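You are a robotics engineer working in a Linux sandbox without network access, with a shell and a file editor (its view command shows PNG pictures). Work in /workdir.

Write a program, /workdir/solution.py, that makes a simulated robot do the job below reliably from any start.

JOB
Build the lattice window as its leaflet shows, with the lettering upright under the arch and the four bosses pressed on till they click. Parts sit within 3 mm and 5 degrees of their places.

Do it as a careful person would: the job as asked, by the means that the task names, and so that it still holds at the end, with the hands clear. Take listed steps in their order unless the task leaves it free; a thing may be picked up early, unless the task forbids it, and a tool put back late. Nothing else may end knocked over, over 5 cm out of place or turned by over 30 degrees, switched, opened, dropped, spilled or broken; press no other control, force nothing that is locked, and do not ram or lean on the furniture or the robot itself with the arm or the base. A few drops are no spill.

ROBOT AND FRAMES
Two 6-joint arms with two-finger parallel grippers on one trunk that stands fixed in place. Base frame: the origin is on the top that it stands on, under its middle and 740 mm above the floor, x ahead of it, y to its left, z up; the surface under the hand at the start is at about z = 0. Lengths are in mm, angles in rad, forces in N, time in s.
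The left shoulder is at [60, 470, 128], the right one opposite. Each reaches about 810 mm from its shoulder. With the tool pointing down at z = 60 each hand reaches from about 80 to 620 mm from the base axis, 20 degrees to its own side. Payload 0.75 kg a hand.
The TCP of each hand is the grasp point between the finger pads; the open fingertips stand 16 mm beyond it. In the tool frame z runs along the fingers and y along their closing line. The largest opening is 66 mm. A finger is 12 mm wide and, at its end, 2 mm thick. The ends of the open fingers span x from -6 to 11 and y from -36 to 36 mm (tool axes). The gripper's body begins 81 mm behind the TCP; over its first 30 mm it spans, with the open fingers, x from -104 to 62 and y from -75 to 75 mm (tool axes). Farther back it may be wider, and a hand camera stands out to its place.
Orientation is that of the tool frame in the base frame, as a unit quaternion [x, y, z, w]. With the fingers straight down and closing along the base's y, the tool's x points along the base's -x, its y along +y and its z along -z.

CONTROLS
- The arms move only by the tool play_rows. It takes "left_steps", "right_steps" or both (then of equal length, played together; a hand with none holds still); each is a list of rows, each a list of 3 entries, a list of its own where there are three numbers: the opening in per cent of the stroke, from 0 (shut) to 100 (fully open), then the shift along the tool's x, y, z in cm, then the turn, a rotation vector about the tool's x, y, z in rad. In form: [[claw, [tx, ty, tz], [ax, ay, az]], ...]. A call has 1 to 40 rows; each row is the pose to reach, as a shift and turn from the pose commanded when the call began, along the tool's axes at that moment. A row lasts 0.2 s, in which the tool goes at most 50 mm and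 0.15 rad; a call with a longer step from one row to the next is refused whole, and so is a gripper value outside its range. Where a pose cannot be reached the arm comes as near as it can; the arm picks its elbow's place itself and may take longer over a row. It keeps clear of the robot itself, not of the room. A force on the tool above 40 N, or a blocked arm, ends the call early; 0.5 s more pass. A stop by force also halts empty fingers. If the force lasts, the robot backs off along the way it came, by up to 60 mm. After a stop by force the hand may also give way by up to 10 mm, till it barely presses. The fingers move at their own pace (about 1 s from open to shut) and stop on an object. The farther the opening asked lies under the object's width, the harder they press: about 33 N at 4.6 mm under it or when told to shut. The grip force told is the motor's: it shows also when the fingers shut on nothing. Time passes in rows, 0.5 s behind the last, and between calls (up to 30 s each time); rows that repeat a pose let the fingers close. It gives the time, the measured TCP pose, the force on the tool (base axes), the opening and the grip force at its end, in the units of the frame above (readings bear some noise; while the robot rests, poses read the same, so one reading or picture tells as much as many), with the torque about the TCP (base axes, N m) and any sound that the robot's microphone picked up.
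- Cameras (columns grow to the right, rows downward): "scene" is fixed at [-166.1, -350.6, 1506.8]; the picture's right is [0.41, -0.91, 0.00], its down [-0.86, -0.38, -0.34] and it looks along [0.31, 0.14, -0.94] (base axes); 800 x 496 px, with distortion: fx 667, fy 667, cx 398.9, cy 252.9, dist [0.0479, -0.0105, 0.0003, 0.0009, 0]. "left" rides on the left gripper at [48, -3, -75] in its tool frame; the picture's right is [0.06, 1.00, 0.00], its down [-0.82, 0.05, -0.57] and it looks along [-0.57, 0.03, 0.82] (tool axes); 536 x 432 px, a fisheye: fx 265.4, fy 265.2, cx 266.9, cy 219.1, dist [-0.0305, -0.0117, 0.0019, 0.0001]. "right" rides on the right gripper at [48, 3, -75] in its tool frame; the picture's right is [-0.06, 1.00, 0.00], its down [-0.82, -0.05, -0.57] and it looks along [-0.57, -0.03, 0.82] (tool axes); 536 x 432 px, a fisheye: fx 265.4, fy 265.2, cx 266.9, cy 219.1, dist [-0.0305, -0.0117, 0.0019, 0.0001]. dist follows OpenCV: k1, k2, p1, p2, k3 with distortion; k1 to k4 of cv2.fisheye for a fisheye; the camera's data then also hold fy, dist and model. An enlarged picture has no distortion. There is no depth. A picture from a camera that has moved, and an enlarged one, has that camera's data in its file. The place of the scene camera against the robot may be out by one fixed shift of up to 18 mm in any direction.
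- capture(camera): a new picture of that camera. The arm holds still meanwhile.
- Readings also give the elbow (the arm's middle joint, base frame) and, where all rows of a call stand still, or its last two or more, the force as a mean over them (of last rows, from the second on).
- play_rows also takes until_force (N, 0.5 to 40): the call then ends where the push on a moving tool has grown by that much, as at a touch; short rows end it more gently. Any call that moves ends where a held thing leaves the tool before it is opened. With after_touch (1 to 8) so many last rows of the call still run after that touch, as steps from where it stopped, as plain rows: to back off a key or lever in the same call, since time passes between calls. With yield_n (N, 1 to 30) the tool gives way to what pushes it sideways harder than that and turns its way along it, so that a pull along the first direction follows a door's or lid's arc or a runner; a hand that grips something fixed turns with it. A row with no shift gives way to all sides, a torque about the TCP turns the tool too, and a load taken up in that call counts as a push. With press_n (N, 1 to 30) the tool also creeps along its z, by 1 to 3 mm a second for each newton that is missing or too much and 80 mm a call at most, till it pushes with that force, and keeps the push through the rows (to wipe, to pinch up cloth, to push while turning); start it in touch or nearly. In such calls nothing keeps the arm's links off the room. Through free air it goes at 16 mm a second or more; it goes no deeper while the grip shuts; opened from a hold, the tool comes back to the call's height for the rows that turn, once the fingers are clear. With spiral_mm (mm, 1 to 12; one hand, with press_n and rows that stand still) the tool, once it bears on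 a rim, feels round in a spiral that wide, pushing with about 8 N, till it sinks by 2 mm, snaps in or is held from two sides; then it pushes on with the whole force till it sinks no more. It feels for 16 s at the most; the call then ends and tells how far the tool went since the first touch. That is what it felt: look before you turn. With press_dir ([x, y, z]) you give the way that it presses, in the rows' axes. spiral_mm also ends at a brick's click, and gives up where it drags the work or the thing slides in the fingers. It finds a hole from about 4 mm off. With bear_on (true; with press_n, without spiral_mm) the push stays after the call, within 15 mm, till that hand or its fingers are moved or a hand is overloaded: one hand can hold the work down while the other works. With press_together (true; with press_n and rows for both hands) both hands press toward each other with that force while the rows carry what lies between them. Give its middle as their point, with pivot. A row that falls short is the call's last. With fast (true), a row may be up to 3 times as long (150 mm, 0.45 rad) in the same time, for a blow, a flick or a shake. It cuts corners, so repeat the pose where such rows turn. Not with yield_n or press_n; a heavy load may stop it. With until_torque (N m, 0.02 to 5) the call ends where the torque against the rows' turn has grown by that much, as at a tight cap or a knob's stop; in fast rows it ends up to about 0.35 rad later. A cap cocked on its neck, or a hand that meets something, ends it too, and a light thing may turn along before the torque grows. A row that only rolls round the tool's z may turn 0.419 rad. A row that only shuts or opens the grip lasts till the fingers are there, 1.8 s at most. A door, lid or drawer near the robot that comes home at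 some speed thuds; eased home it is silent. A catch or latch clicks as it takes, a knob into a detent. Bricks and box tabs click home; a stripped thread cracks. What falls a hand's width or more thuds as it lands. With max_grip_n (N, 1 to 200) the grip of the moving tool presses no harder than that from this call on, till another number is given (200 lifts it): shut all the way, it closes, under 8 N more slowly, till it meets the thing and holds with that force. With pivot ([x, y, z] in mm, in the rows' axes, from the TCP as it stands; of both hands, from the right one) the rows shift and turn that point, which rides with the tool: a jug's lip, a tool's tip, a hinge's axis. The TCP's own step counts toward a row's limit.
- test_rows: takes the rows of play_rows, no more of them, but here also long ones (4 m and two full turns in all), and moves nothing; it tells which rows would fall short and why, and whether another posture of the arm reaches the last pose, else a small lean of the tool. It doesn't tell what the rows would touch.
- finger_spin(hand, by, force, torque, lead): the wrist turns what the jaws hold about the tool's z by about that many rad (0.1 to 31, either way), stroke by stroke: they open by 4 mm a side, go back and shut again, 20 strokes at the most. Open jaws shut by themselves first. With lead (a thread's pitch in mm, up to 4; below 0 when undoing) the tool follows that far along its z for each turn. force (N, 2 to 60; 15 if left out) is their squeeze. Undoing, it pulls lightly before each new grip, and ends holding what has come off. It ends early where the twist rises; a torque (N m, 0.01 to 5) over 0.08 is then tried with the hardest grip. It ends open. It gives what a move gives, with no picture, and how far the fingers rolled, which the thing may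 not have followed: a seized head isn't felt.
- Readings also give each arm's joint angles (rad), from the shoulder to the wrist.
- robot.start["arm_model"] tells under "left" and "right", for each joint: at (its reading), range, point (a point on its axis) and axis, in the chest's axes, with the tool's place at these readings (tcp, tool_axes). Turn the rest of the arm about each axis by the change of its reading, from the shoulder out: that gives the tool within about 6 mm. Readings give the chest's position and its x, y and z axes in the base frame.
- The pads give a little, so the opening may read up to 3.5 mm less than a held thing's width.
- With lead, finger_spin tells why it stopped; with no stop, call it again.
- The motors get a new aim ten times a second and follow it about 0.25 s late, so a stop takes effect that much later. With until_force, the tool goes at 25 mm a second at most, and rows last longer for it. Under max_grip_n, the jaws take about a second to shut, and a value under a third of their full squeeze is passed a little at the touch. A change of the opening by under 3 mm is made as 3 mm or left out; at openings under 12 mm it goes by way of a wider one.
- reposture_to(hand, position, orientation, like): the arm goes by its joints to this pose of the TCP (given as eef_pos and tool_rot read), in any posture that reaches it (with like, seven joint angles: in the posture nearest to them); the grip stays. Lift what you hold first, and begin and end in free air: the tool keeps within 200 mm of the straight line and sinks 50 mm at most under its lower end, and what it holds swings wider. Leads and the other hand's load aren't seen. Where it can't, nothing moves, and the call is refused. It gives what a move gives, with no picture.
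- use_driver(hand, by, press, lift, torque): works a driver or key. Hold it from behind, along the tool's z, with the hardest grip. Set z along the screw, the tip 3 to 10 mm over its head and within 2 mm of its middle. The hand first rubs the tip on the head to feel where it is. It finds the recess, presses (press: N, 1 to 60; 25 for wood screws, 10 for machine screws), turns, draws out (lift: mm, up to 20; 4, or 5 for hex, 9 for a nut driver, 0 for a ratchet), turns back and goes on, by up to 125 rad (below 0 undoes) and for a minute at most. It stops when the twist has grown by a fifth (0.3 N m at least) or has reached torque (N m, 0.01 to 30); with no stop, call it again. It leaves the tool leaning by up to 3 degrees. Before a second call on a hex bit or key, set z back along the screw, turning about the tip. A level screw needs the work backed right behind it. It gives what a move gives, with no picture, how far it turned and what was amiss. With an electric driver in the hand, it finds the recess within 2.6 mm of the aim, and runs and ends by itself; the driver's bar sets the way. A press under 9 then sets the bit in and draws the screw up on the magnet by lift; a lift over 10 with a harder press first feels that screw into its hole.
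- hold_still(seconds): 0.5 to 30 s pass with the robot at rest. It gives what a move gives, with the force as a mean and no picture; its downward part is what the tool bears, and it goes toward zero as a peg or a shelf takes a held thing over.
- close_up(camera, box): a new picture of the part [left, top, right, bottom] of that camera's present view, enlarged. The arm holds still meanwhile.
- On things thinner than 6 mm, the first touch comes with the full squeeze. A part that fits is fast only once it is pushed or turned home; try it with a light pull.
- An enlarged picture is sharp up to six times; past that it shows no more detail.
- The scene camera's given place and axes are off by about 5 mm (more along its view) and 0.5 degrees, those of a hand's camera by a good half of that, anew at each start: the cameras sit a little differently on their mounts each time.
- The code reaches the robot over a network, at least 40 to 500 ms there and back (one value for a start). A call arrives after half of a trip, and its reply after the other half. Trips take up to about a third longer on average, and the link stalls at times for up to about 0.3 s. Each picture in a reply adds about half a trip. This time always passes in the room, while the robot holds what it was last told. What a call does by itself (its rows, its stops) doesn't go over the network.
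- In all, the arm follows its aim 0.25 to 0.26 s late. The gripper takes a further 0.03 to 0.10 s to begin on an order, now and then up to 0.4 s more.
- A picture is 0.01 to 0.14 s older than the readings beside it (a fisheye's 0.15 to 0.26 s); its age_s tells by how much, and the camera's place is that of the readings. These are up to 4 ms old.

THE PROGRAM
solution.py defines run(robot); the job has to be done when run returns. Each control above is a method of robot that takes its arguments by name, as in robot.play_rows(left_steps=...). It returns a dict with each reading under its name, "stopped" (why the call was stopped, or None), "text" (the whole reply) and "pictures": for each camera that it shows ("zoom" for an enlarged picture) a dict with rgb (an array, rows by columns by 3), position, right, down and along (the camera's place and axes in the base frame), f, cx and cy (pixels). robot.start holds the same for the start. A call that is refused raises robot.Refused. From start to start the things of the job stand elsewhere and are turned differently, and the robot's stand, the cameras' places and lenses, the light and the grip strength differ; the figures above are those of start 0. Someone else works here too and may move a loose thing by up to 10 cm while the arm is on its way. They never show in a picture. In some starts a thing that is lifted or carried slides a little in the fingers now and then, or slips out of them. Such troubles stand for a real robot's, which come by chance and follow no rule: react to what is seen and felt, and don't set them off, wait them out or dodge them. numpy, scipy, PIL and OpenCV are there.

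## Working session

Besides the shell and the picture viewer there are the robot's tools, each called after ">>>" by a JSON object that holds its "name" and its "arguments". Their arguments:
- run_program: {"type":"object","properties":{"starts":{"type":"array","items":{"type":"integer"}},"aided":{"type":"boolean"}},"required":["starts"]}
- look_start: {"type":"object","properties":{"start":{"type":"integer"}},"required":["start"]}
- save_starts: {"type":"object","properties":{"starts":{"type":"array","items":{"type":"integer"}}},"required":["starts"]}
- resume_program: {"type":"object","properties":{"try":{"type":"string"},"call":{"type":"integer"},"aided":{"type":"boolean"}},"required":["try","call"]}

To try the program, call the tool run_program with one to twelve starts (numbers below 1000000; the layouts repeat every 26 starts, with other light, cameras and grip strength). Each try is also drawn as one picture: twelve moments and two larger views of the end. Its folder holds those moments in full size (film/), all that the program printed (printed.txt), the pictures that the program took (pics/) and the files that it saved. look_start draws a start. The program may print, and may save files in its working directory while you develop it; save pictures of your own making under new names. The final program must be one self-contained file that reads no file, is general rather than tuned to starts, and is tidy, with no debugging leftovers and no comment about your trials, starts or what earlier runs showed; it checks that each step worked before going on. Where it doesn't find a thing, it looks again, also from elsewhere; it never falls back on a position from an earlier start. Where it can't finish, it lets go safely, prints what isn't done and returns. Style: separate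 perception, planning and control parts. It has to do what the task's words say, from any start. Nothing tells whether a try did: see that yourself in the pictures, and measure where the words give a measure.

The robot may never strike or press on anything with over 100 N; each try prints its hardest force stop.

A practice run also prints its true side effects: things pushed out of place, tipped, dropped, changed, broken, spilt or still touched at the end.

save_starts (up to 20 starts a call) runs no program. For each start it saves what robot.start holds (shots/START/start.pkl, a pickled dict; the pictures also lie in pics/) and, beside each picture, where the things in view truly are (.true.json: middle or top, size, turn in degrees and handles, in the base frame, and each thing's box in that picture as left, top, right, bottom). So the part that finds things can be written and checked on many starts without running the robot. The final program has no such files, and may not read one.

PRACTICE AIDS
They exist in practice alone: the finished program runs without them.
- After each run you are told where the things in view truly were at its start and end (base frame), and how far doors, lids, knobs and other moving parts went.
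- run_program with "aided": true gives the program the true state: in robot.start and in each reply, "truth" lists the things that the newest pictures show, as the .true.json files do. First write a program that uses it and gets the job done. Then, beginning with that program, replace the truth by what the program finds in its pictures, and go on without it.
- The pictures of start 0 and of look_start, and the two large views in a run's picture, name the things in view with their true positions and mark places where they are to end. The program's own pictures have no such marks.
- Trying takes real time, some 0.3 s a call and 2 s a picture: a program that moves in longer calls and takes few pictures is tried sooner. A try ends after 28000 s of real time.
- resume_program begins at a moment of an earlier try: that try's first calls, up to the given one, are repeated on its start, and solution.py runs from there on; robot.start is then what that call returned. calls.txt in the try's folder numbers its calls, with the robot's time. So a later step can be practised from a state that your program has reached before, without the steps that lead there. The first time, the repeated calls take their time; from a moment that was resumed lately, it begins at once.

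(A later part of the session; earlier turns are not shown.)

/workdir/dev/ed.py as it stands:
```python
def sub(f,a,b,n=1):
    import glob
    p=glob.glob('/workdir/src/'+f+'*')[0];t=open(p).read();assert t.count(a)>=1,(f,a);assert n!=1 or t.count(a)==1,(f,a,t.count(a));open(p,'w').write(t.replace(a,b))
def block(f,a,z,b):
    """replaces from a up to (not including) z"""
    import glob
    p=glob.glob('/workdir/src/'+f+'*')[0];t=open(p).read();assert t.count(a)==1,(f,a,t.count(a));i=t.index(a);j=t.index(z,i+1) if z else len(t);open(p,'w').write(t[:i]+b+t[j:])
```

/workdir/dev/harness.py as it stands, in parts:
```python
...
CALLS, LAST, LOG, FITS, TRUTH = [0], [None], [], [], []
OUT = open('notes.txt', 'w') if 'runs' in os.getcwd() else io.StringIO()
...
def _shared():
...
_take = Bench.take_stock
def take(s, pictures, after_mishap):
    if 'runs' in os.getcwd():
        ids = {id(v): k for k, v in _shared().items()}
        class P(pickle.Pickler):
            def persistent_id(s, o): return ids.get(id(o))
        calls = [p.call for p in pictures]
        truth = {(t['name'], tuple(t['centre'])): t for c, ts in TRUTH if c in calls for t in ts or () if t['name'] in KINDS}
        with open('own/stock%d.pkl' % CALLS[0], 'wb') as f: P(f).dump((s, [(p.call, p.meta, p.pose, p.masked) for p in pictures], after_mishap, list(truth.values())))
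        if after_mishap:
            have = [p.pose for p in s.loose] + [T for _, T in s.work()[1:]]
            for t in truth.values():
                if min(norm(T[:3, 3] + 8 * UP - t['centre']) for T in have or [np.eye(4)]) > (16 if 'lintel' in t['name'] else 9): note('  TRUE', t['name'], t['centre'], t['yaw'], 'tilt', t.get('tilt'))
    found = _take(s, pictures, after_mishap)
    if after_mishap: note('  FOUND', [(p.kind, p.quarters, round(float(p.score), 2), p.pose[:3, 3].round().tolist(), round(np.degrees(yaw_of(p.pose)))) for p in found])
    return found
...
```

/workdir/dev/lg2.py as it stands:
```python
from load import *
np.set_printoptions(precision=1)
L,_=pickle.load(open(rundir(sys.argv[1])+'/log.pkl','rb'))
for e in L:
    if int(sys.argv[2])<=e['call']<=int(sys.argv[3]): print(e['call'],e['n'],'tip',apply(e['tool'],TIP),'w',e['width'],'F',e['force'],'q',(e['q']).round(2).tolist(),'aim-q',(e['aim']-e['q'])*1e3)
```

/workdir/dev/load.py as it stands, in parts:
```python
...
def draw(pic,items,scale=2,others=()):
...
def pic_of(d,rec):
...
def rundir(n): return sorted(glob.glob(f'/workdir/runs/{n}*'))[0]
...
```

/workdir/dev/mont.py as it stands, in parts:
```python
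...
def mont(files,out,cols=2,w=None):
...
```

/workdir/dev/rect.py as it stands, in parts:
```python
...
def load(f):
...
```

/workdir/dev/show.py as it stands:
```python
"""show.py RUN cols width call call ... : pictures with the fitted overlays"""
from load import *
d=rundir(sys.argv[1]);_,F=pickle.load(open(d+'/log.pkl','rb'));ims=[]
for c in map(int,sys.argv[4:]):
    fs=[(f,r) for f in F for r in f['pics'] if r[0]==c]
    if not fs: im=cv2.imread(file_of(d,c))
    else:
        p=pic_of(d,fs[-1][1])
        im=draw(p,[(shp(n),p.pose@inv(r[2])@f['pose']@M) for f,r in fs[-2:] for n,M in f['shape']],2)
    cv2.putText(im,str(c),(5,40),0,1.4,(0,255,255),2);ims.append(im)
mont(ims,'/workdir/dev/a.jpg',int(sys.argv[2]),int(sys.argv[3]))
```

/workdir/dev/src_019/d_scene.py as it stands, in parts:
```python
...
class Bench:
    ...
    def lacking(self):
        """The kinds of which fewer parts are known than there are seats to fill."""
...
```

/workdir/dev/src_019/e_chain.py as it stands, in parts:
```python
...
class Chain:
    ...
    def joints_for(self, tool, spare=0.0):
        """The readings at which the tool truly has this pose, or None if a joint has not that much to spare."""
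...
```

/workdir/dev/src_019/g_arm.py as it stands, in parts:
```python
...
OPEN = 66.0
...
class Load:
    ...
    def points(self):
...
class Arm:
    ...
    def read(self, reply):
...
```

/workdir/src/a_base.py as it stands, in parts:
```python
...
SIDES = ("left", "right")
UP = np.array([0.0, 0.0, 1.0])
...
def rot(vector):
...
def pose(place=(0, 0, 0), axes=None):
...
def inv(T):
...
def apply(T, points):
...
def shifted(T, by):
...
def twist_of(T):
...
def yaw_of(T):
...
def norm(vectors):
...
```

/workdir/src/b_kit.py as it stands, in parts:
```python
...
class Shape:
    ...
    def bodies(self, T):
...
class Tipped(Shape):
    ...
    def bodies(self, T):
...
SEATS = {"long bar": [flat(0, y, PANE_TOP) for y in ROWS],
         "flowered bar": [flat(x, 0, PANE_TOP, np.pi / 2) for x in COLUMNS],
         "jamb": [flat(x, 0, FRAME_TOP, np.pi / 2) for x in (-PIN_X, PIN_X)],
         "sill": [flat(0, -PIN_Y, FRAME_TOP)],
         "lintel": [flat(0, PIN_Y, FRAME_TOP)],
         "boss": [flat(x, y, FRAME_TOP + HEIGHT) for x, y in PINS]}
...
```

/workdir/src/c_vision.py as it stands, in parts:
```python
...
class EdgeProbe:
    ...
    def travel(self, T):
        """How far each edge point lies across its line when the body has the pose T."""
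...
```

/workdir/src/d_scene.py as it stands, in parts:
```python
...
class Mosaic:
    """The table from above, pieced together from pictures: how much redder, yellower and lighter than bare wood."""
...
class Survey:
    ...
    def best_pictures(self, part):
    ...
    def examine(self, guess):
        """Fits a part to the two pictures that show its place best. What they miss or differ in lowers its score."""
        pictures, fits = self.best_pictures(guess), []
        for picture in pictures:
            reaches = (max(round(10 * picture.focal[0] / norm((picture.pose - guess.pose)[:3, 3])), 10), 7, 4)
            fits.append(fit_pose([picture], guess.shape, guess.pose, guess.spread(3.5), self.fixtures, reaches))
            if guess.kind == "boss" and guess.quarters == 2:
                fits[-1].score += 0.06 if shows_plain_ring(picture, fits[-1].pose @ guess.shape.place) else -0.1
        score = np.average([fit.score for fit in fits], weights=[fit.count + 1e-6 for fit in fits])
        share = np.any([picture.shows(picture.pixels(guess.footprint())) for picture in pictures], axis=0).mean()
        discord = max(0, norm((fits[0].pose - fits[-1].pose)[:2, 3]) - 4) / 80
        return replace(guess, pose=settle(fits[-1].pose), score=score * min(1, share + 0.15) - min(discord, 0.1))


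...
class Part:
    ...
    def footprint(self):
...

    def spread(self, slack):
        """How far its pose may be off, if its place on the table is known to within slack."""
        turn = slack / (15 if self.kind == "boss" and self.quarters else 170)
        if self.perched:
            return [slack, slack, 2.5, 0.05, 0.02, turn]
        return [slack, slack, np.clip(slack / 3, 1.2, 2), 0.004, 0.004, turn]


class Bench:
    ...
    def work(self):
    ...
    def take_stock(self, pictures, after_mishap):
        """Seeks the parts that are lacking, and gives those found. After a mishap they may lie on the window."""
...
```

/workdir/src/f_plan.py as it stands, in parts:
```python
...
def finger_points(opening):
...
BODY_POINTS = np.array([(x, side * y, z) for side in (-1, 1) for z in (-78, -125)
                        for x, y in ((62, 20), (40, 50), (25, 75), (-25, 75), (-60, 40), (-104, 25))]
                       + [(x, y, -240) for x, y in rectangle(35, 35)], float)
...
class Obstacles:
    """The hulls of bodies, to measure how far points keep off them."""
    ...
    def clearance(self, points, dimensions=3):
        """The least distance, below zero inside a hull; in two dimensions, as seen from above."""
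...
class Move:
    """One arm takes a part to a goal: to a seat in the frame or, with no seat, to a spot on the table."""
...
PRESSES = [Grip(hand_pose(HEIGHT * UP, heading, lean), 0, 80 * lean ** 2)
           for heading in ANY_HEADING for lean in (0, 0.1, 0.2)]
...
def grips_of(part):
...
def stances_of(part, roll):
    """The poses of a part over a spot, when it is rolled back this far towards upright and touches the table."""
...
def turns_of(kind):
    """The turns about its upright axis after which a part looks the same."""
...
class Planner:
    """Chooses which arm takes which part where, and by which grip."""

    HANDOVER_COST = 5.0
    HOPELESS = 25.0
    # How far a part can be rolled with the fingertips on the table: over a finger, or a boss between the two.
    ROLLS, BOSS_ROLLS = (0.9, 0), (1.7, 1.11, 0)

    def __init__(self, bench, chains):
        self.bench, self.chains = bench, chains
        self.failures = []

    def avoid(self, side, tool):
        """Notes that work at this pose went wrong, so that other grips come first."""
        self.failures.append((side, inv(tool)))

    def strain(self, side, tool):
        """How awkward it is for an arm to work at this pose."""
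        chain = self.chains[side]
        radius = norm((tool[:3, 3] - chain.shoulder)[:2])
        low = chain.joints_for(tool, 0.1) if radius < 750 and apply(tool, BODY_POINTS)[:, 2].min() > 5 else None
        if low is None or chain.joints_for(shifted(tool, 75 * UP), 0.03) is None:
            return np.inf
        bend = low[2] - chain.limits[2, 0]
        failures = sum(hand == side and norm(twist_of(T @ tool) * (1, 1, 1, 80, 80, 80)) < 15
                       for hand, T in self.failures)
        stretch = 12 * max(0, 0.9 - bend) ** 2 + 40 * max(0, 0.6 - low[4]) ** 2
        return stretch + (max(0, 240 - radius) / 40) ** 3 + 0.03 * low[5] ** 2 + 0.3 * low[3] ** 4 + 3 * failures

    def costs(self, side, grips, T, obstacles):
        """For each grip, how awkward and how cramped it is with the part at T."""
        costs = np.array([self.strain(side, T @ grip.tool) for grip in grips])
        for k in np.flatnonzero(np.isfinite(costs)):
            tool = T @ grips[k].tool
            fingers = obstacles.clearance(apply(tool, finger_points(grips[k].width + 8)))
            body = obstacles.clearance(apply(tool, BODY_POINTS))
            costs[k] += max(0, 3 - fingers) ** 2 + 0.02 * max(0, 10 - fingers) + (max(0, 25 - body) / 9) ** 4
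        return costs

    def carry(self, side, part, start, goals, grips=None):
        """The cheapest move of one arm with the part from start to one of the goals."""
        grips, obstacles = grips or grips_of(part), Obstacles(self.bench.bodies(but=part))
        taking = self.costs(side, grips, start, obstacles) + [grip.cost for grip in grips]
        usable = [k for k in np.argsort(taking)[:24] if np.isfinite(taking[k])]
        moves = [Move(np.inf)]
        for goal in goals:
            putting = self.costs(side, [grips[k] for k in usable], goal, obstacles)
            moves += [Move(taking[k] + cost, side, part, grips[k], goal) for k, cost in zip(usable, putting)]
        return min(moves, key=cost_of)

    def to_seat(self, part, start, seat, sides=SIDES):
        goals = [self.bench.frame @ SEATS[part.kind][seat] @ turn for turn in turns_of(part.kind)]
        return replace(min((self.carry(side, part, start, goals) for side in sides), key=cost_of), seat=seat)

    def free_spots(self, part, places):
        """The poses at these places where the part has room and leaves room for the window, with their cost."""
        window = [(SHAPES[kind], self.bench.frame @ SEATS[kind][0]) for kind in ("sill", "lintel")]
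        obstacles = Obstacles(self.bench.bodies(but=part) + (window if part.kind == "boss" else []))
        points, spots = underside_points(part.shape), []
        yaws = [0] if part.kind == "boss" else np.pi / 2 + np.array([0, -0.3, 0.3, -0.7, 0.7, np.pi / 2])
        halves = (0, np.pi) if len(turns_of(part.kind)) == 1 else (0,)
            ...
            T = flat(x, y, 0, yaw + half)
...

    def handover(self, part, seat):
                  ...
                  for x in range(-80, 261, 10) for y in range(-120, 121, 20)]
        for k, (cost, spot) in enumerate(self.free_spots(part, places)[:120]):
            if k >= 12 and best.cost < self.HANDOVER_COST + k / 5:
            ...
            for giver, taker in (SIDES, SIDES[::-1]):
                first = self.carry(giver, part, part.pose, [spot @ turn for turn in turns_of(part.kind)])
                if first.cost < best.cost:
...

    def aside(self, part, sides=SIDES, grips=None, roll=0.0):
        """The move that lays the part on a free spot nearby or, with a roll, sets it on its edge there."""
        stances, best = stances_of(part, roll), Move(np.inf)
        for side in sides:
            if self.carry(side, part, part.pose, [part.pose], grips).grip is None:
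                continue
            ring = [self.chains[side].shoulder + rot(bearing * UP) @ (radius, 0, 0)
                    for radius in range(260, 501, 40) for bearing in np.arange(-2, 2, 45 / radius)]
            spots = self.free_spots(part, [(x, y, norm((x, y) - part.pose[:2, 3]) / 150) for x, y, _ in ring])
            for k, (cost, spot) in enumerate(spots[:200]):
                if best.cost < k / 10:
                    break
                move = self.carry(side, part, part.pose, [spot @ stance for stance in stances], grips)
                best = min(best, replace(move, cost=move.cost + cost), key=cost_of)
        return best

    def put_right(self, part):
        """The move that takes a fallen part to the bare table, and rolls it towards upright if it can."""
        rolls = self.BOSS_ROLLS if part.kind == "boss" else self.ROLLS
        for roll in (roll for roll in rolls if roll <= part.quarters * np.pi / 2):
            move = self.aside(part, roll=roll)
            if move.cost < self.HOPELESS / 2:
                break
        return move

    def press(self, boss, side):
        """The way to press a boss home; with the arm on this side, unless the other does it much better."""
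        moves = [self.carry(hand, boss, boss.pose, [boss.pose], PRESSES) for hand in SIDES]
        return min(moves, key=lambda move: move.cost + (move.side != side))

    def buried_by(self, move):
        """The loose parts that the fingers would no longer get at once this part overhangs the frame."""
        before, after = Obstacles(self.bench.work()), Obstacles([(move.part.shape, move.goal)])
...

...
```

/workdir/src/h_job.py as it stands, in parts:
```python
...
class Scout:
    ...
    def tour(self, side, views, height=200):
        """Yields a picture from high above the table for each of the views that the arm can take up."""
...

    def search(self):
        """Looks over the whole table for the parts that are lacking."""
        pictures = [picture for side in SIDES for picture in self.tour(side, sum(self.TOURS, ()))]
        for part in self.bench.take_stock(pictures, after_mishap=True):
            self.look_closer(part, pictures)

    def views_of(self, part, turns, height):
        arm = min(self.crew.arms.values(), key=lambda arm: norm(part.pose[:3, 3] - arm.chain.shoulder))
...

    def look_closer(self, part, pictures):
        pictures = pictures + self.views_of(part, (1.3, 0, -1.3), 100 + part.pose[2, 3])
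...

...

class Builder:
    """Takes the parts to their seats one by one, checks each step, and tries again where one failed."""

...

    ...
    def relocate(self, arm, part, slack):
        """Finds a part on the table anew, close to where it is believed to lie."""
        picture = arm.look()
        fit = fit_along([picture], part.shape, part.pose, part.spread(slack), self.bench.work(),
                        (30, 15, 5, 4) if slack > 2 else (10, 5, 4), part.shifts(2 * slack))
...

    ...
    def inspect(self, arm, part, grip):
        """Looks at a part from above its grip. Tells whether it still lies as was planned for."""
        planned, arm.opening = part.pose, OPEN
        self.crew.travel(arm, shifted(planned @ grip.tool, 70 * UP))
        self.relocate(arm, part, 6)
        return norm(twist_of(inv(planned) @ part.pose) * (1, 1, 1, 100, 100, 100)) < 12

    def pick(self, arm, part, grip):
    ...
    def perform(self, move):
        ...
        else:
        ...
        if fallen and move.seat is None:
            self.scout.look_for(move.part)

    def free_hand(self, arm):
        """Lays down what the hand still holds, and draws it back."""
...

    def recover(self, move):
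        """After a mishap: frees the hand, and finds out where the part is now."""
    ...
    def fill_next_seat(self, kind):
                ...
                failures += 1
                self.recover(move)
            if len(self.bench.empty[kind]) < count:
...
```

```bash
cd /workdir && grep -v "appr\|press \| frame\|hover\|peck\|235.0, -103" runs/020_start36/notes.txt | cut -c1-190 | awk '$1>=941'; cd dev; python3 lg2.py 020_start36 936 946; python3 show.py 020_start36 4 480 855 858 897 900 932 938 941 954
```

```text
941   held 0.59 0.58 76.00 [ 0. -0.5 -1.1 -10.9 1.8 1.2]
953   TRUE corner boss [427.0, -285.0, 11.0] -112.00 tilt 90
953   blob boss 1 0.69 [ 433. -280.8 0. ] 18.89
953   FOUND [('boss', 1, 0.69, [433.0, -281.0, 0.0], -112)]
959   TRUE corner boss [427.0, -285.0, 11.0] -112.00 tilt 90
959   blob boss 1 0.63 [ 432.9 -280.5 0. ] 20.75
959   FOUND [('boss', 1, 0.63, [433.0, -281.0, 0.0], -111)]
960 CHECKPOINT t 2270.80 cpu 589.66
960 MOVE boss right 0.49 seat None from [ 432.9 -280.5] to [ 453.5 -334.1] grip -0.00 0.10
963   part 0.56 96.00 [ 0.1 0.4 -0.4 -0.4 -0.1 -23.2]
966   part 0.58 98.00 [-0. -0.1 -0.6 0.6 -0. 5.8]
967   at grip [-0.7 0.3 -1.4 0.6 -2.3 8.4]
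968   width 20.20 [ 0.2 0. -1. 2.1 3.6 4.5]
970   held 0.66 0.67 55.00 [ 0. 0.8 0.4 -4.7 0. 0.9]
971    TEXT stopped in row 4 (right hand): the held thing left the tool; the commanded pose is now the measured one
971 SLIP [ 433.2 -282.3 62.9]
971 MISHAP the boss slipped out of the fingers
979   TRUE corner boss [375.0, -264.0, 8.0] -45.00 tilt 0
979   blob boss 0 0.31 [441.5 -30.1 0. ] 25.99
979   blob boss 0 0.81 [ 379.8 -259.6 0. ] 19.82
979   FOUND [('boss', 0, 0.81, [380.0, -260.0, 0.0], 115)]
985   TRUE corner boss [375.0, -264.0, 8.0] -45.00 tilt 0
985   blob boss 0 0.63 [ 380.3 -259.5 0. ] 21.65
985   blob boss 1 0.55 [435.3 -33. 0. ] 25.60
985   FOUND [('boss', 0, 0.63, [380.0, -260.0, 0.0], 139)]
986 CHECKPOINT t 2326.80 cpu 595.54
986 MOVE boss right 5.14 seat None from [ 380.3 -259.5] to [184.5 5.6] grip 0.00 0.00
988   part 0.69 83.00 [-0.5 -0.7 -1.8 0.1 0. 0. ]
990   part 0.74 83.00 [-0.2 0.2 -1.3 -1. 0.3 0. ]
991   at grip [-1.6 0.4 -0.5 4.9 -0.8 -7.5]
992   width 20.20 [-2. 0.7 0.3 3.6 -5.1 -7.7]
994   held 0.81 0.81 47.00 [ 0.8 1.9 0.2 0.4 2.5 -0. ]
998   held 0.70 0.71 49.00 [ 0.1 0.2 -0.9 -6.7 -0.1 0. ]
1010 CHECKPOINT t 2367.90 cpu 604.35
1010 MOVE boss left 0.14 seat 1 from [184. 5.1] to [409.6 107. ] grip 0.00 0.00
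1015   part 0.80 83.00 [ 0.3 0.2 0.8 0.6 -0.5 -0. ]
1020   part 0.72 83.00 [ 0.4 -0.3 -0.2 1.2 0.2 0. ]
1024   at grip [-0.7 -0.7 -0.1 4.8 -2.2 6.8]
1025   width 20.40 [-0.7 -0.3 0.2 0.4 -1.5 6.8]
1028   held 0.82 0.83 45.00 [-0.1 -0.5 0.7 3.6 2.5 -0. ]
1033   held 0.74 0.73 42.00 [ 0.2 0.1 -0.3 3.5 0.9 0. ]
1037   held 0.75 0.74 45.00 [-0.3 0.2 -0.5 0.6 -0.6 -0. ]
1043   down [0.2 0.7 0.7 3.6 1.4 2.8]
1048  SEATED 0.78 83.00 [-0.1 0.7 -0.8 1.1 0.3 0. ]
1061    TEXT heard: snap
936 2 tip [ 473.4 -270.5    7.7] w 21.1 F [0.7, 0.2, 3.8] q [0.47, 0.52, 1.52, -0.03, 1.17, -0.58] aim-q [-2.2  0.9 -1.6  4.2  2.4 -4.9]
937 7 tip [ 471.2 -270.7   27.7] w 21.1 F [-1.5, -0.4, -8.3] q [0.47, 0.49, 1.5, -0.02, 1.23, -0.59] aim-q [-3.6 -1.1 -6.1  3.3  0.8  1.6]
939 4 tip [ 473.9 -269.2   67.4] w 21.1 F [-2.3, -0.4, -7.8] q [0.47, 0.45, 1.43, -0.02, 1.33, -0.6] aim-q [-2.9 -4.8  0.9  1.4  5.2  0.1]
940 28 tip [ 434.3 -280.2   38. ] w 21.1 F [6.6, 0.5, 3.6] q [0.21, 0.87, 1.1, 0.59, 1.99, -2.59] aim-q [-4.3 -3.8  7.   0.8 -5.5  3.3]
942 8 tip [ 435.3 -283.1   28. ] w 21.1 F [5.1, 0.7, 3.2] q [0.2, 0.88, 1.11, 0.57, 1.97, -2.6] aim-q [ 2.8  2.7 -5.7  0.6  1.7  0.2]
943 8 tip [ 434.6 -281.1    8.8] w 20.9 F [4.0, -1.1, 3.5] q [0.2, 0.92, 1.12, 0.57, 1.93, -2.61] aim-q [-0.8  2.3 -4.3 -3.9 -0.5 -3.5]
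944 2 tip [ 434.4 -281.2    8.6] w 20.4 F [1.4, -0.9, -0.3] q [0.21, 0.92, 1.12, 0.57, 1.94, -2.62] aim-q [-1.9  0.6 -3.9 -0.6 -0.4  0.4]
945 2 tip [ 434.4 -281.2    8.6] w 30.5 F [3.1, -0.2, 1.2] q [0.21, 0.92, 1.12, 0.57, 1.94, -2.62] aim-q [-1.9  0.6 -3.9 -0.6 -0.4  0.4]
946 8 tip [ 436.  -281.2   33.3] w 30.5 F [-3.7, -0.3, -8.0] q [0.2, 0.88, 1.09, 0.58, 1.99, -2.59] aim-q [ -1.5  -9.7  12.9  -2.4 -10.7  -1.8][ WARN:0@0.821] global loadsave.cpp:275 findDecoder imread_('/workdir/runs/020_start36/own/954.png'): can't open/read file: check file path/integrity
Traceback (most recent call last):
  File "/workdir/dev/show.py", line 11, in <module>
    mont(ims,'/workdir/dev/a.jpg',int(sys.argv[2]),int(sys.argv[3]))
    ~~~~^^^^^^^^^^^^^^^^^^^^^^^^^^^^^^^^^^^^^^^^^^^^^^^^^^^^^^^^^^^^
  File "/workdir/dev/mont.py", line 4, in mont
    if w: ims=[cv2.resize(i,(w,int(i.shape[0]*w/i.shape[1])),interpolation=cv2.INTER_AREA if w<i.shape[1] else cv2.INTER_CUBIC) for i in ims]
                                   ^^^^^^^
AttributeError: 'NoneType' object has no attribute 'shape'
```

View /workdir/dev/a.jpg

```text
The path /workdir/dev/a.jpg does not exist. Please provide a valid path.
```

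```bash
cd /workdir/dev && python3 show.py 020_start36 4 480 855 858 897 900 941 963 966 970
```

```text
(no output)
```

View /workdir/dev/a.jpg

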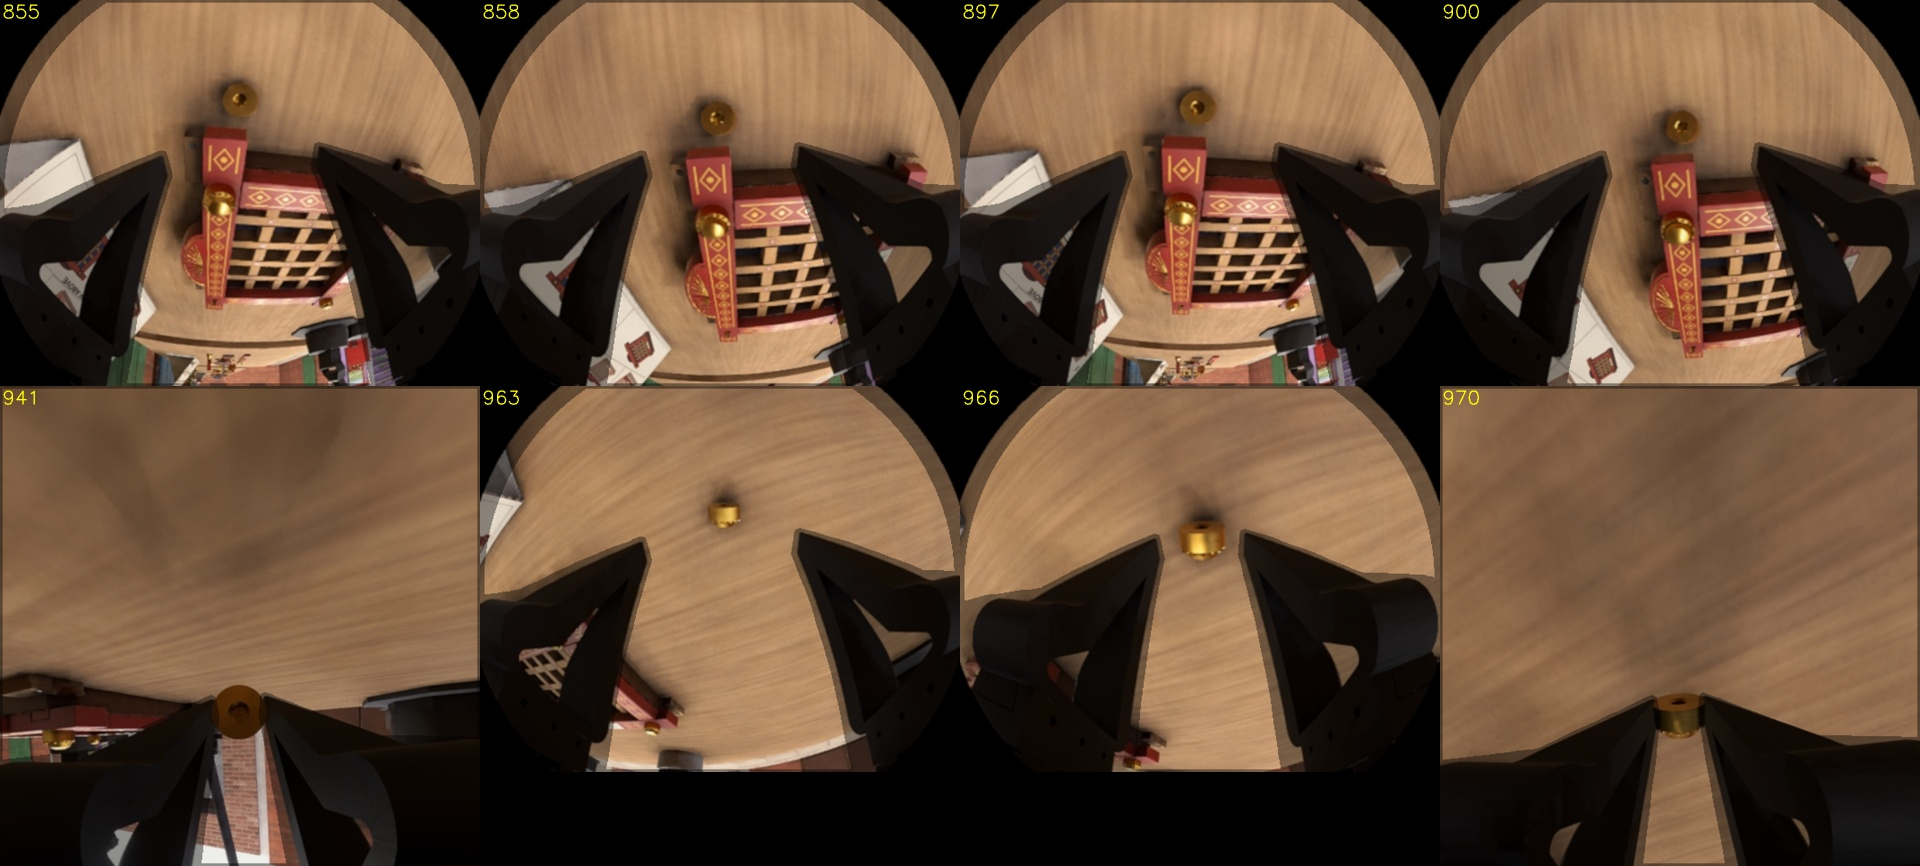

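```bash
cd /workdir && cat > dev/p1.py <<'E'
exec(open('/workdir/dev/ed.py').read())
sub('d_scene', '''    def spread(self, slack):
        """How far its pose may be off, if its place on the table is known to within slack."""
        turn = slack / (15 if self.kind == "boss" and self.quarters else 170)
''', '''    def spread(self, slack, turn):
        """How far its pose may be off, if its place on the table and its heading are known this well."""
''')
sub('d_scene', '''        pictures, fits = self.best_pictures(guess), []
''', '''        pictures, fits = self.best_pictures(guess), []
        spread = guess.spread(3.5, 0.25 if guess.kind == "boss" else 0.02)
''')
sub('d_scene', 'guess.pose, guess.spread(3.5), self.fixtures', 'guess.pose, spread, self.fixtures')
sub('h_job', 'part.spread(slack), self', 'part.spread(slack, slack / 190), self')
sub('h_job', '''        planned, arm.opening = part.pose, OPEN
        self.crew.travel(arm, shifted(planned @ grip.tool, 70 * UP))
        self.relocate(arm, part, 6)
        return norm(twist_of(inv(planned) @ part.pose) * (1, 1, 1, 100, 100, 100)) < 12
''', '''        planned, arm.opening = part.footprint(), OPEN
        self.crew.travel(arm, shifted(part.pose @ grip.tool, 70 * UP))
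        self.relocate(arm, part, 6)
        return norm(part.footprint() - planned).max() < 13
''')
sub('f_plan', '''    HOPELESS = 25.0
    # How far a part can be rolled with the fingertips on the table: over a finger, or a boss between the two.
    ROLLS, BOSS_ROLLS = (0.9, 0), (1.7, 1.11, 0)
''', '''    CRAMPED = 12.0
    # How far the hand rolls a part with its fingertips on the table: over a finger, or a boss between the two.
    ROLL, BOSS_ROLL = 0.9, 1.11
''')
block('f_plan', '    def strain(self', '    def free_spots(self', '''    def strain(self, side, tool):
        """How awkward it is for an arm to work at this pose."""
        chain = self.chains[side]
        radius = norm((tool[:3, 3] - chain.shoulder)[:2])
        low = chain.joints_for(tool, 0.1) if radius < 750 else None
        if low is None or chain.joints_for(shifted(tool, 75 * UP), 0.03) is None:
            return np.inf
        bend = low[2] - chain.limits[2, 0]
        failures = sum(hand == side and norm(tool[:3, 3] - T[:3, 3]) + 60 * np.linalg.norm((tool - T)[:3, :3]) < 18
                       for hand, T in self.failures)
        stretch = 12 * max(0, 0.9 - bend) ** 2 + 40 * max(0, 0.6 - low[4]) ** 2
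        return stretch + (max(0, 240 - radius) / 40) ** 3 + 0.03 * low[5] ** 2 + 0.3 * low[3] ** 4 + 3 * failures

    def rated(self, side, grips, T, obstacles):
        """The best of these grips with the part at T, their cost raised by how awkward and cramped they are there."""
        rated = []
        for grip in grips:
            tool = T @ grip.tool
            cost = self.strain(side, tool)
            if np.isfinite(cost):
                fingers = obstacles.clearance(apply(tool, finger_points(grip.width + 8)))
                body = obstacles.clearance(apply(tool, BODY_POINTS))
                cost += max(0, 3 - fingers) ** 2 + 0.02 * max(0, 10 - fingers) + (max(0, 25 - body) / 11) ** 4
                rated.append(replace(grip, cost=grip.cost + cost))
        return sorted(rated, key=cost_of)[:24]

    def takings(self, side, part, start, grips=None):
        grips = grips_of(part) if grips is None else grips
        return self.rated(side, grips, start, Obstacles(self.bench.bodies(but=part)))

    def carry(self, side, part, takings, goals):
        """The cheapest move of one arm that takes the part in one of these ways to one of the goals."""
        obstacles = Obstacles(self.bench.bodies(but=part))
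        return min((Move(grip.cost, side, part, grip, goal) for goal in goals
                    for grip in self.rated(side, takings, goal, obstacles)), key=cost_of, default=Move(np.inf))

    def to_seat(self, part, start, seat, sides=SIDES):
        goals = [self.bench.frame @ SEATS[part.kind][seat] @ turn for turn in turns_of(part.kind)]
        moves = (self.carry(side, part, self.takings(side, part, start), goals) for side in sides)
        return replace(min(moves, key=cost_of), seat=seat)

''')
sub('f_plan', '''        for k, (cost, spot) in enumerate(self.free_spots(part, places)[:120]):''', '''        takings = {side: self.takings(side, part, part.pose) for side in SIDES}
        for k, (cost, spot) in enumerate(self.free_spots(part, places)[:120]):''')
sub('f_plan', 'first = self.carry(giver, part, part.pose, [', 'first = self.carry(giver, part, takings[giver], [')
block('f_plan', '    def aside(self', '    def buried_by', '''    def aside(self, part, sides=SIDES, grips=None, roll=0.0):
        """The move that lays the part on a free spot nearby or, with a roll, sets it on its edge there."""
        stances, best = stances_of(part, roll), Move(np.inf)
        grips = [grip for grip in grips or grips_of(part) if apply(stances[0] @ grip.tool, BODY_POINTS)[:, 2].min() > 5]
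        for side in sides:
            takings = self.takings(side, part, part.pose, grips)[:8]
            if not takings or takings[0].cost > best.cost:
                continue
            ring = [self.chains[side].shoulder + rot(bearing * UP) @ (radius, 0, 0)
                    for radius in range(260, 501, 40) for bearing in np.arange(-2, 2, 45 / radius)]
            spots = self.free_spots(part, [(x, y, norm((x, y) - part.pose[:2, 3]) / 150) for x, y, _ in ring])
            for k, (cost, spot) in enumerate(spots[:200]):
                if best.cost < takings[0].cost + k / 10:
                    break
                move = self.carry(side, part, takings, [spot @ stance for stance in stances])
                best = min(best, replace(move, cost=move.cost + cost), key=cost_of)
        return best

    def put_right(self, part):
        """The move that takes a fallen part to the bare table, and rolls it towards upright if there is room."""
        if part.quarters:
            move = self.aside(part, roll=self.BOSS_ROLL if part.kind == "boss" else self.ROLL)
            if move.cost < self.CRAMPED:
                return move
        return self.aside(part)

    def press(self, boss, side):
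        """The way to press a boss home; with the arm on this side, unless the other does it much better."""
        moves = [self.carry(hand, boss, self.takings(hand, boss, boss.pose, PRESSES), [boss.pose]) for hand in SIDES]
        return min(moves, key=lambda move: move.cost + (move.side != side))

''')
E
python3 dev/p1.py; cat > dev/sv.py <<'E'
"""sv.py RUN calls... : replays take_stock"""
from load import *
d=rundir(sys.argv[1]);OUT=sys.stdout;ims=[]
sh=_shared()
class U(pickle.Unpickler):
    def persistent_load(s,k): return sh[k]
calls=[a for a in sys.argv[2:] if a.isdigit()] or sorted([f.split('stock')[-1][:-4] for f in glob.glob(d+'/own/stock*')],key=int)
quiet='q' in sys.argv
if quiet: OUT=io.StringIO()
_p=Mosaic.patches
def patches(s,c,o):
    r=_p(s,c,o)
    im=np.clip(np.dstack([128-300*s.yellow,128+60*s.light,128+200*s.red]),0,255).astype(np.uint8)*s.seen[...,None]
    m=np.zeros(s.seen.shape,bool)
    for b in r:
        ij=np.rint((b[:,:2]-s.plan.points[0,0,:2])/2).astype(int);m[ij[:,0],ij[:,1]]=1
        if not quiet: print('   patch',b.mean(0)[:2],len(b)*4,'red %.2f yel %.2f'%(np.median(s.red[ij[:,0],ij[:,1]]),np.median(s.yellow[ij[:,0],ij[:,1]])))
    im[ndimage.binary_dilation(m)&~m]=(0,255,0);ims.append(im[::-1,::-1].copy());return r
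Mosaic.patches=patches
for c in calls:
    B,recs,am,truth=U(open(f'{d}/own/stock{c}.pkl','rb')).load();CALLS[0]=c
    pics=[pic_of(d,r) for r in recs];t=time.time()
    have=[p.pose for p in B.loose]+[T for _,T in B.work()[1:]]
    found=_take(B,pics,am)
    print(c,'%.0fs'%(time.time()-t),[(p.kind,p.quarters,round(float(p.score),2),p.pose[:3,3].round().astype(int).tolist(),round(np.degrees(yaw_of(p.pose)))) for p in found] if am else (len(found),min([p.score for p in found] or [0])),
      'TRUE',[(t['centre'],t['yaw'],t['tilt']) for t in truth if am and min(norm(T[:3,3]+8*UP-t['centre']) for T in have)>(18 if 'lintel' in t['name'] else 11)])
    if not quiet:
        for p in pics[-2:]: ims.append(draw(p,[(f.shape,f.pose) for f in found],2))
if not quiet: mont(ims,'/workdir/dev/a.jpg',3,600)
E
sed -i "s/> (16 if 'lintel' in t\['name'\] else 9)/> (18 if 'lintel' in t['name'] else 11)/" dev/harness.py
python3 build.py dev/drop.py; cd dev; python3 t6.py 0 7 10; python3 sv.py 020_start36 846 985
```

```text
2109 lines
0 16 11s loR1 loL2(o0,l0.28) loL3(o38,l0.15) flR0 flR0 flR0 flR0 jaR0 jaR0 siL2(o0,l0.28) liL>5 liR0 boR0 boR0 boR0 boR1
7 19 19s loL0 loL0 loL2(o0,l0.00) flR0 flR0 flR0 flR2(o19,l0.15) jaR0 jaR>5 jaL0 siL0 boR>1 liL1 boR0 boR0 boR>5 boL0 boR>5 boL0
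10 18 19s loL0 loL0 loL0 flR0 flR0 flR0 flR2(o19,l0.15) jaR0 jaR>5 jaL0 siL1 liL1 boR0 boR0 boR>5 boL0 boR>5 boL0Traceback (most recent call last):
  File "/workdir/dev/sv.py", line 4, in <module>
    sh=_shared()
       ^^^^^^^
NameError: name '_shared' is not defined
```

View /workdir/dev/a.jpg

```text
The path /workdir/dev/a.jpg does not exist. Please provide a valid path.
```

```bash
cd /workdir/dev && sed -i 's/^from load import \*/exec(open("\/workdir\/dev\/load.py").read())/' sv.py && python3 sv.py 020_start36 846 985
```

```text
   patch [ 400.34 -158.41] 488 red 0.27 yel 0.69
846   blob boss 2 0.77 [ 400.41 -158.12 0. ] 24.79
846 2s [('boss', 2, 0.77, [400, -158, 0], -154)] TRUE [([394.0, -162.0, 8.0], 141.0, 153)]
   patch [ 381.13 -260.37] 396 red 0.09 yel 0.47
   patch [439.2  -32.13] 376 red 0.28 yel 0.32
985   blob boss 0 0.63 [ 380.31 -259.54 0. ] 21.65
985   blob boss 1 0.41 [435.81 -32.77 0. ] 25.60
985 4s [('boss', 0, 0.63, [380, -260, 0], 139)] TRUE [([375.0, -264.0, 8.0], -45.0, 0)]
```

View /workdir/dev/a.jpg

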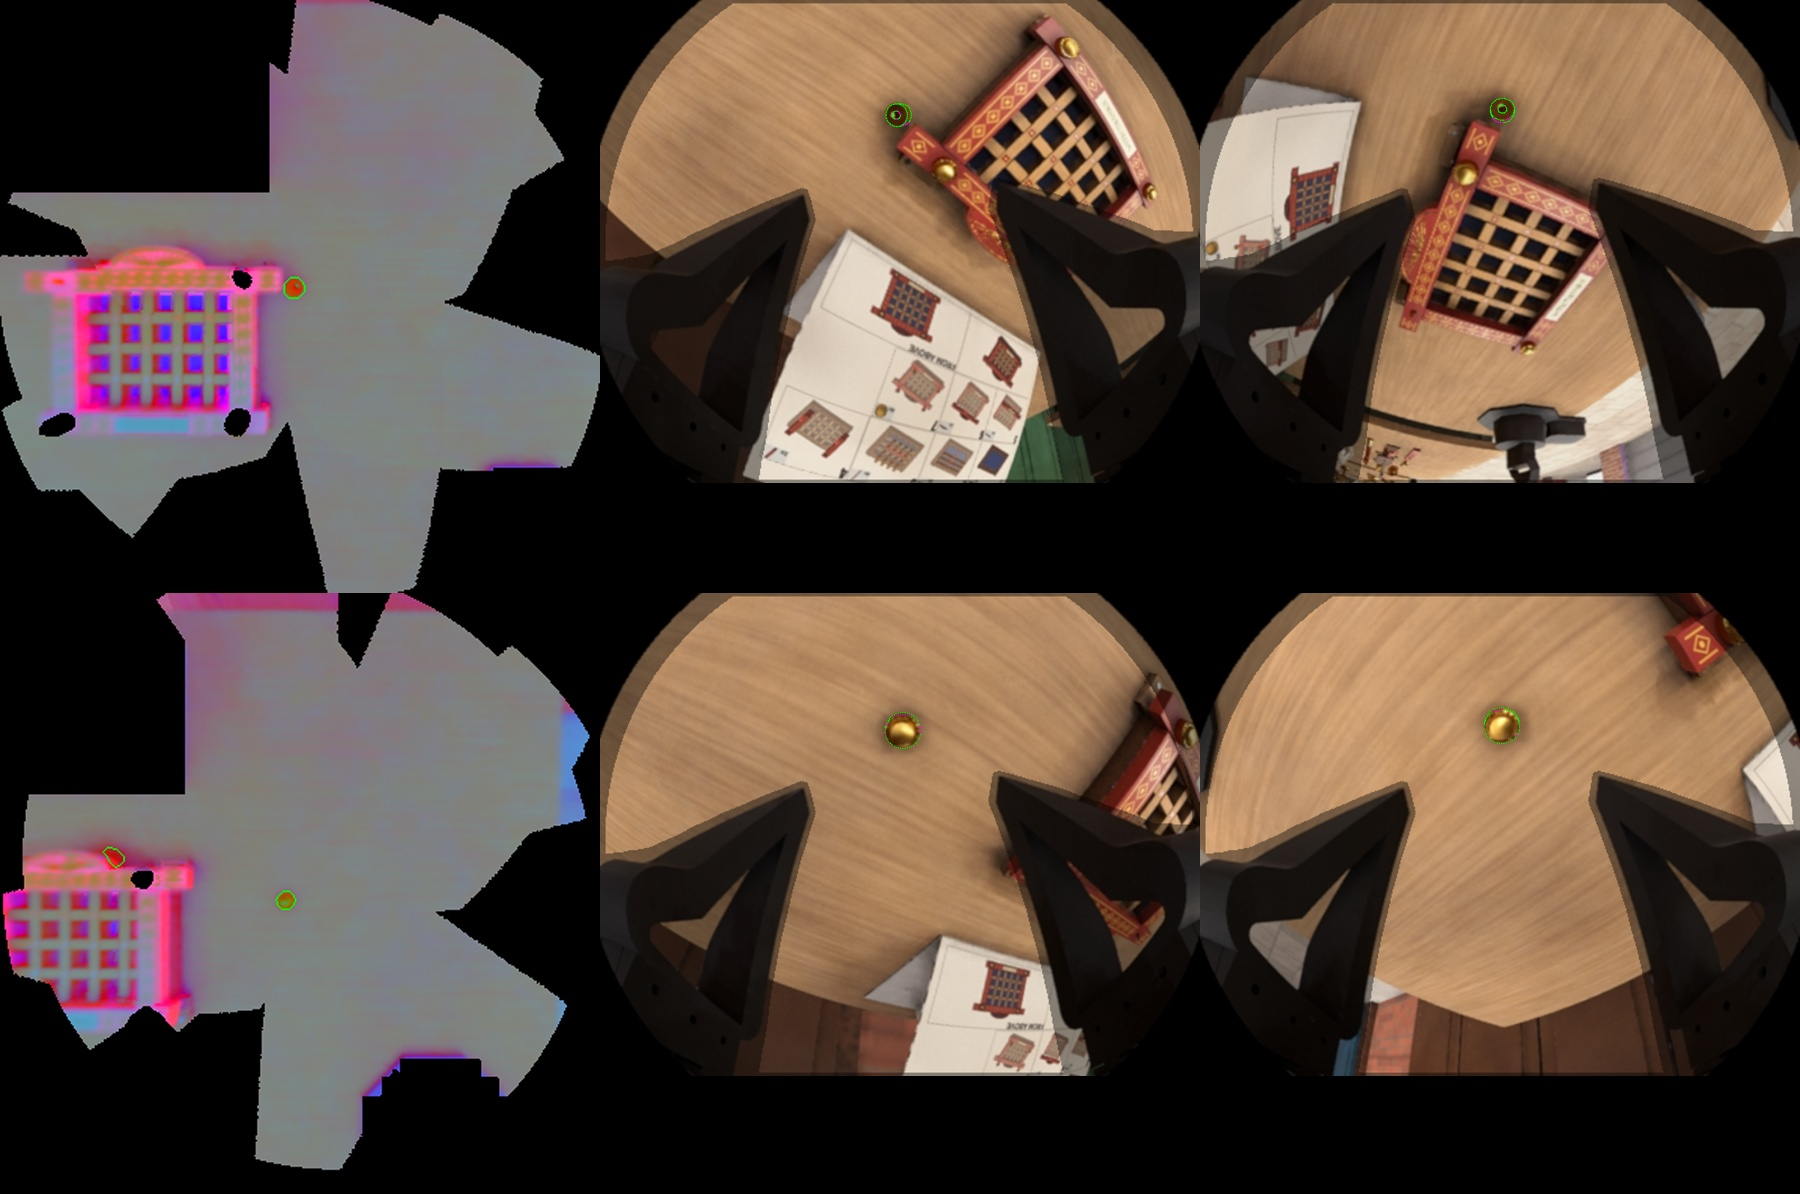

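```bash
cd /workdir && cat > dev/p1.py <<'E'
exec(open('/workdir/dev/ed.py').read())
sub('h_job', '''    def search(self):
        """Looks over the whole table for the parts that are lacking."""
        pictures = [picture for side in SIDES for picture in self.tour(side, sum(self.TOURS, ()))]
        for part in self.bench.take_stock(pictures, after_mishap=True):
            self.look_closer(part, pictures)

''', '')
block('h_job', '    def look_closer(self', 'class Builder', '''    def search(self, near=None, everywhere=True):
        """Seeks the parts that are lacking, first from high above and then close to what seems to be one."""
        pictures = self.views_of(near, (-1.3, 0, 1.3), 200) if near else []
        if everywhere or not pictures:
            pictures += [picture for side in SIDES for picture in self.tour(side, sum(self.TOURS, ()))]
        found = self.bench.take_stock(pictures, after_mishap=True)
        for part in found:
            self.bench.loose.remove(part)
            pictures += self.views_of(part, (1.3, 0, -1.3), 100 + part.pose[2, 3])
        if found:
            self.bench.take_stock(pictures, after_mishap=True)

    def look_for(self, part, everywhere=False):
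        """Forgets where a part was believed to lie, and finds it anew."""
        self.bench.loose.remove(part)
        self.search(part, everywhere)


''')
sub('h_job', 'def recover(self, move):', 'def recover(self, move, thorough):')
sub('h_job', '''                self.scout.look_for(move.part)

    def fill''', '''                self.scout.look_for(move.part, thorough)

    def fill''')
sub('h_job', 'self.recover(move)', 'self.recover(move, thorough=failures % 3 == 0)')
E
python3 dev/p1.py; python3 build.py dev/drop.py; cat > dev/nt.sh <<'E'
#!/bin/bash
# nt.sh RUN [from] [to] : the main events
grep -v "appr\|press \| frame\|hover\|peck\|CHECKP\| held\| part \|at grip\|width\|  down\|SEATED 0\|touch\|heard\|  blob\|lettering" /workdir/runs/$1/notes.txt | awk -v a=${2:-0} -v b=${3:-99999} '$1>=a && $1<=b' | sed 's/lattice //; s/flowered bar/fl/g; s/long bar/lo/g; s/ seat / s/' | cut -c1-130
E
chmod +x dev/nt.sh
```

```text
2108 lines
```

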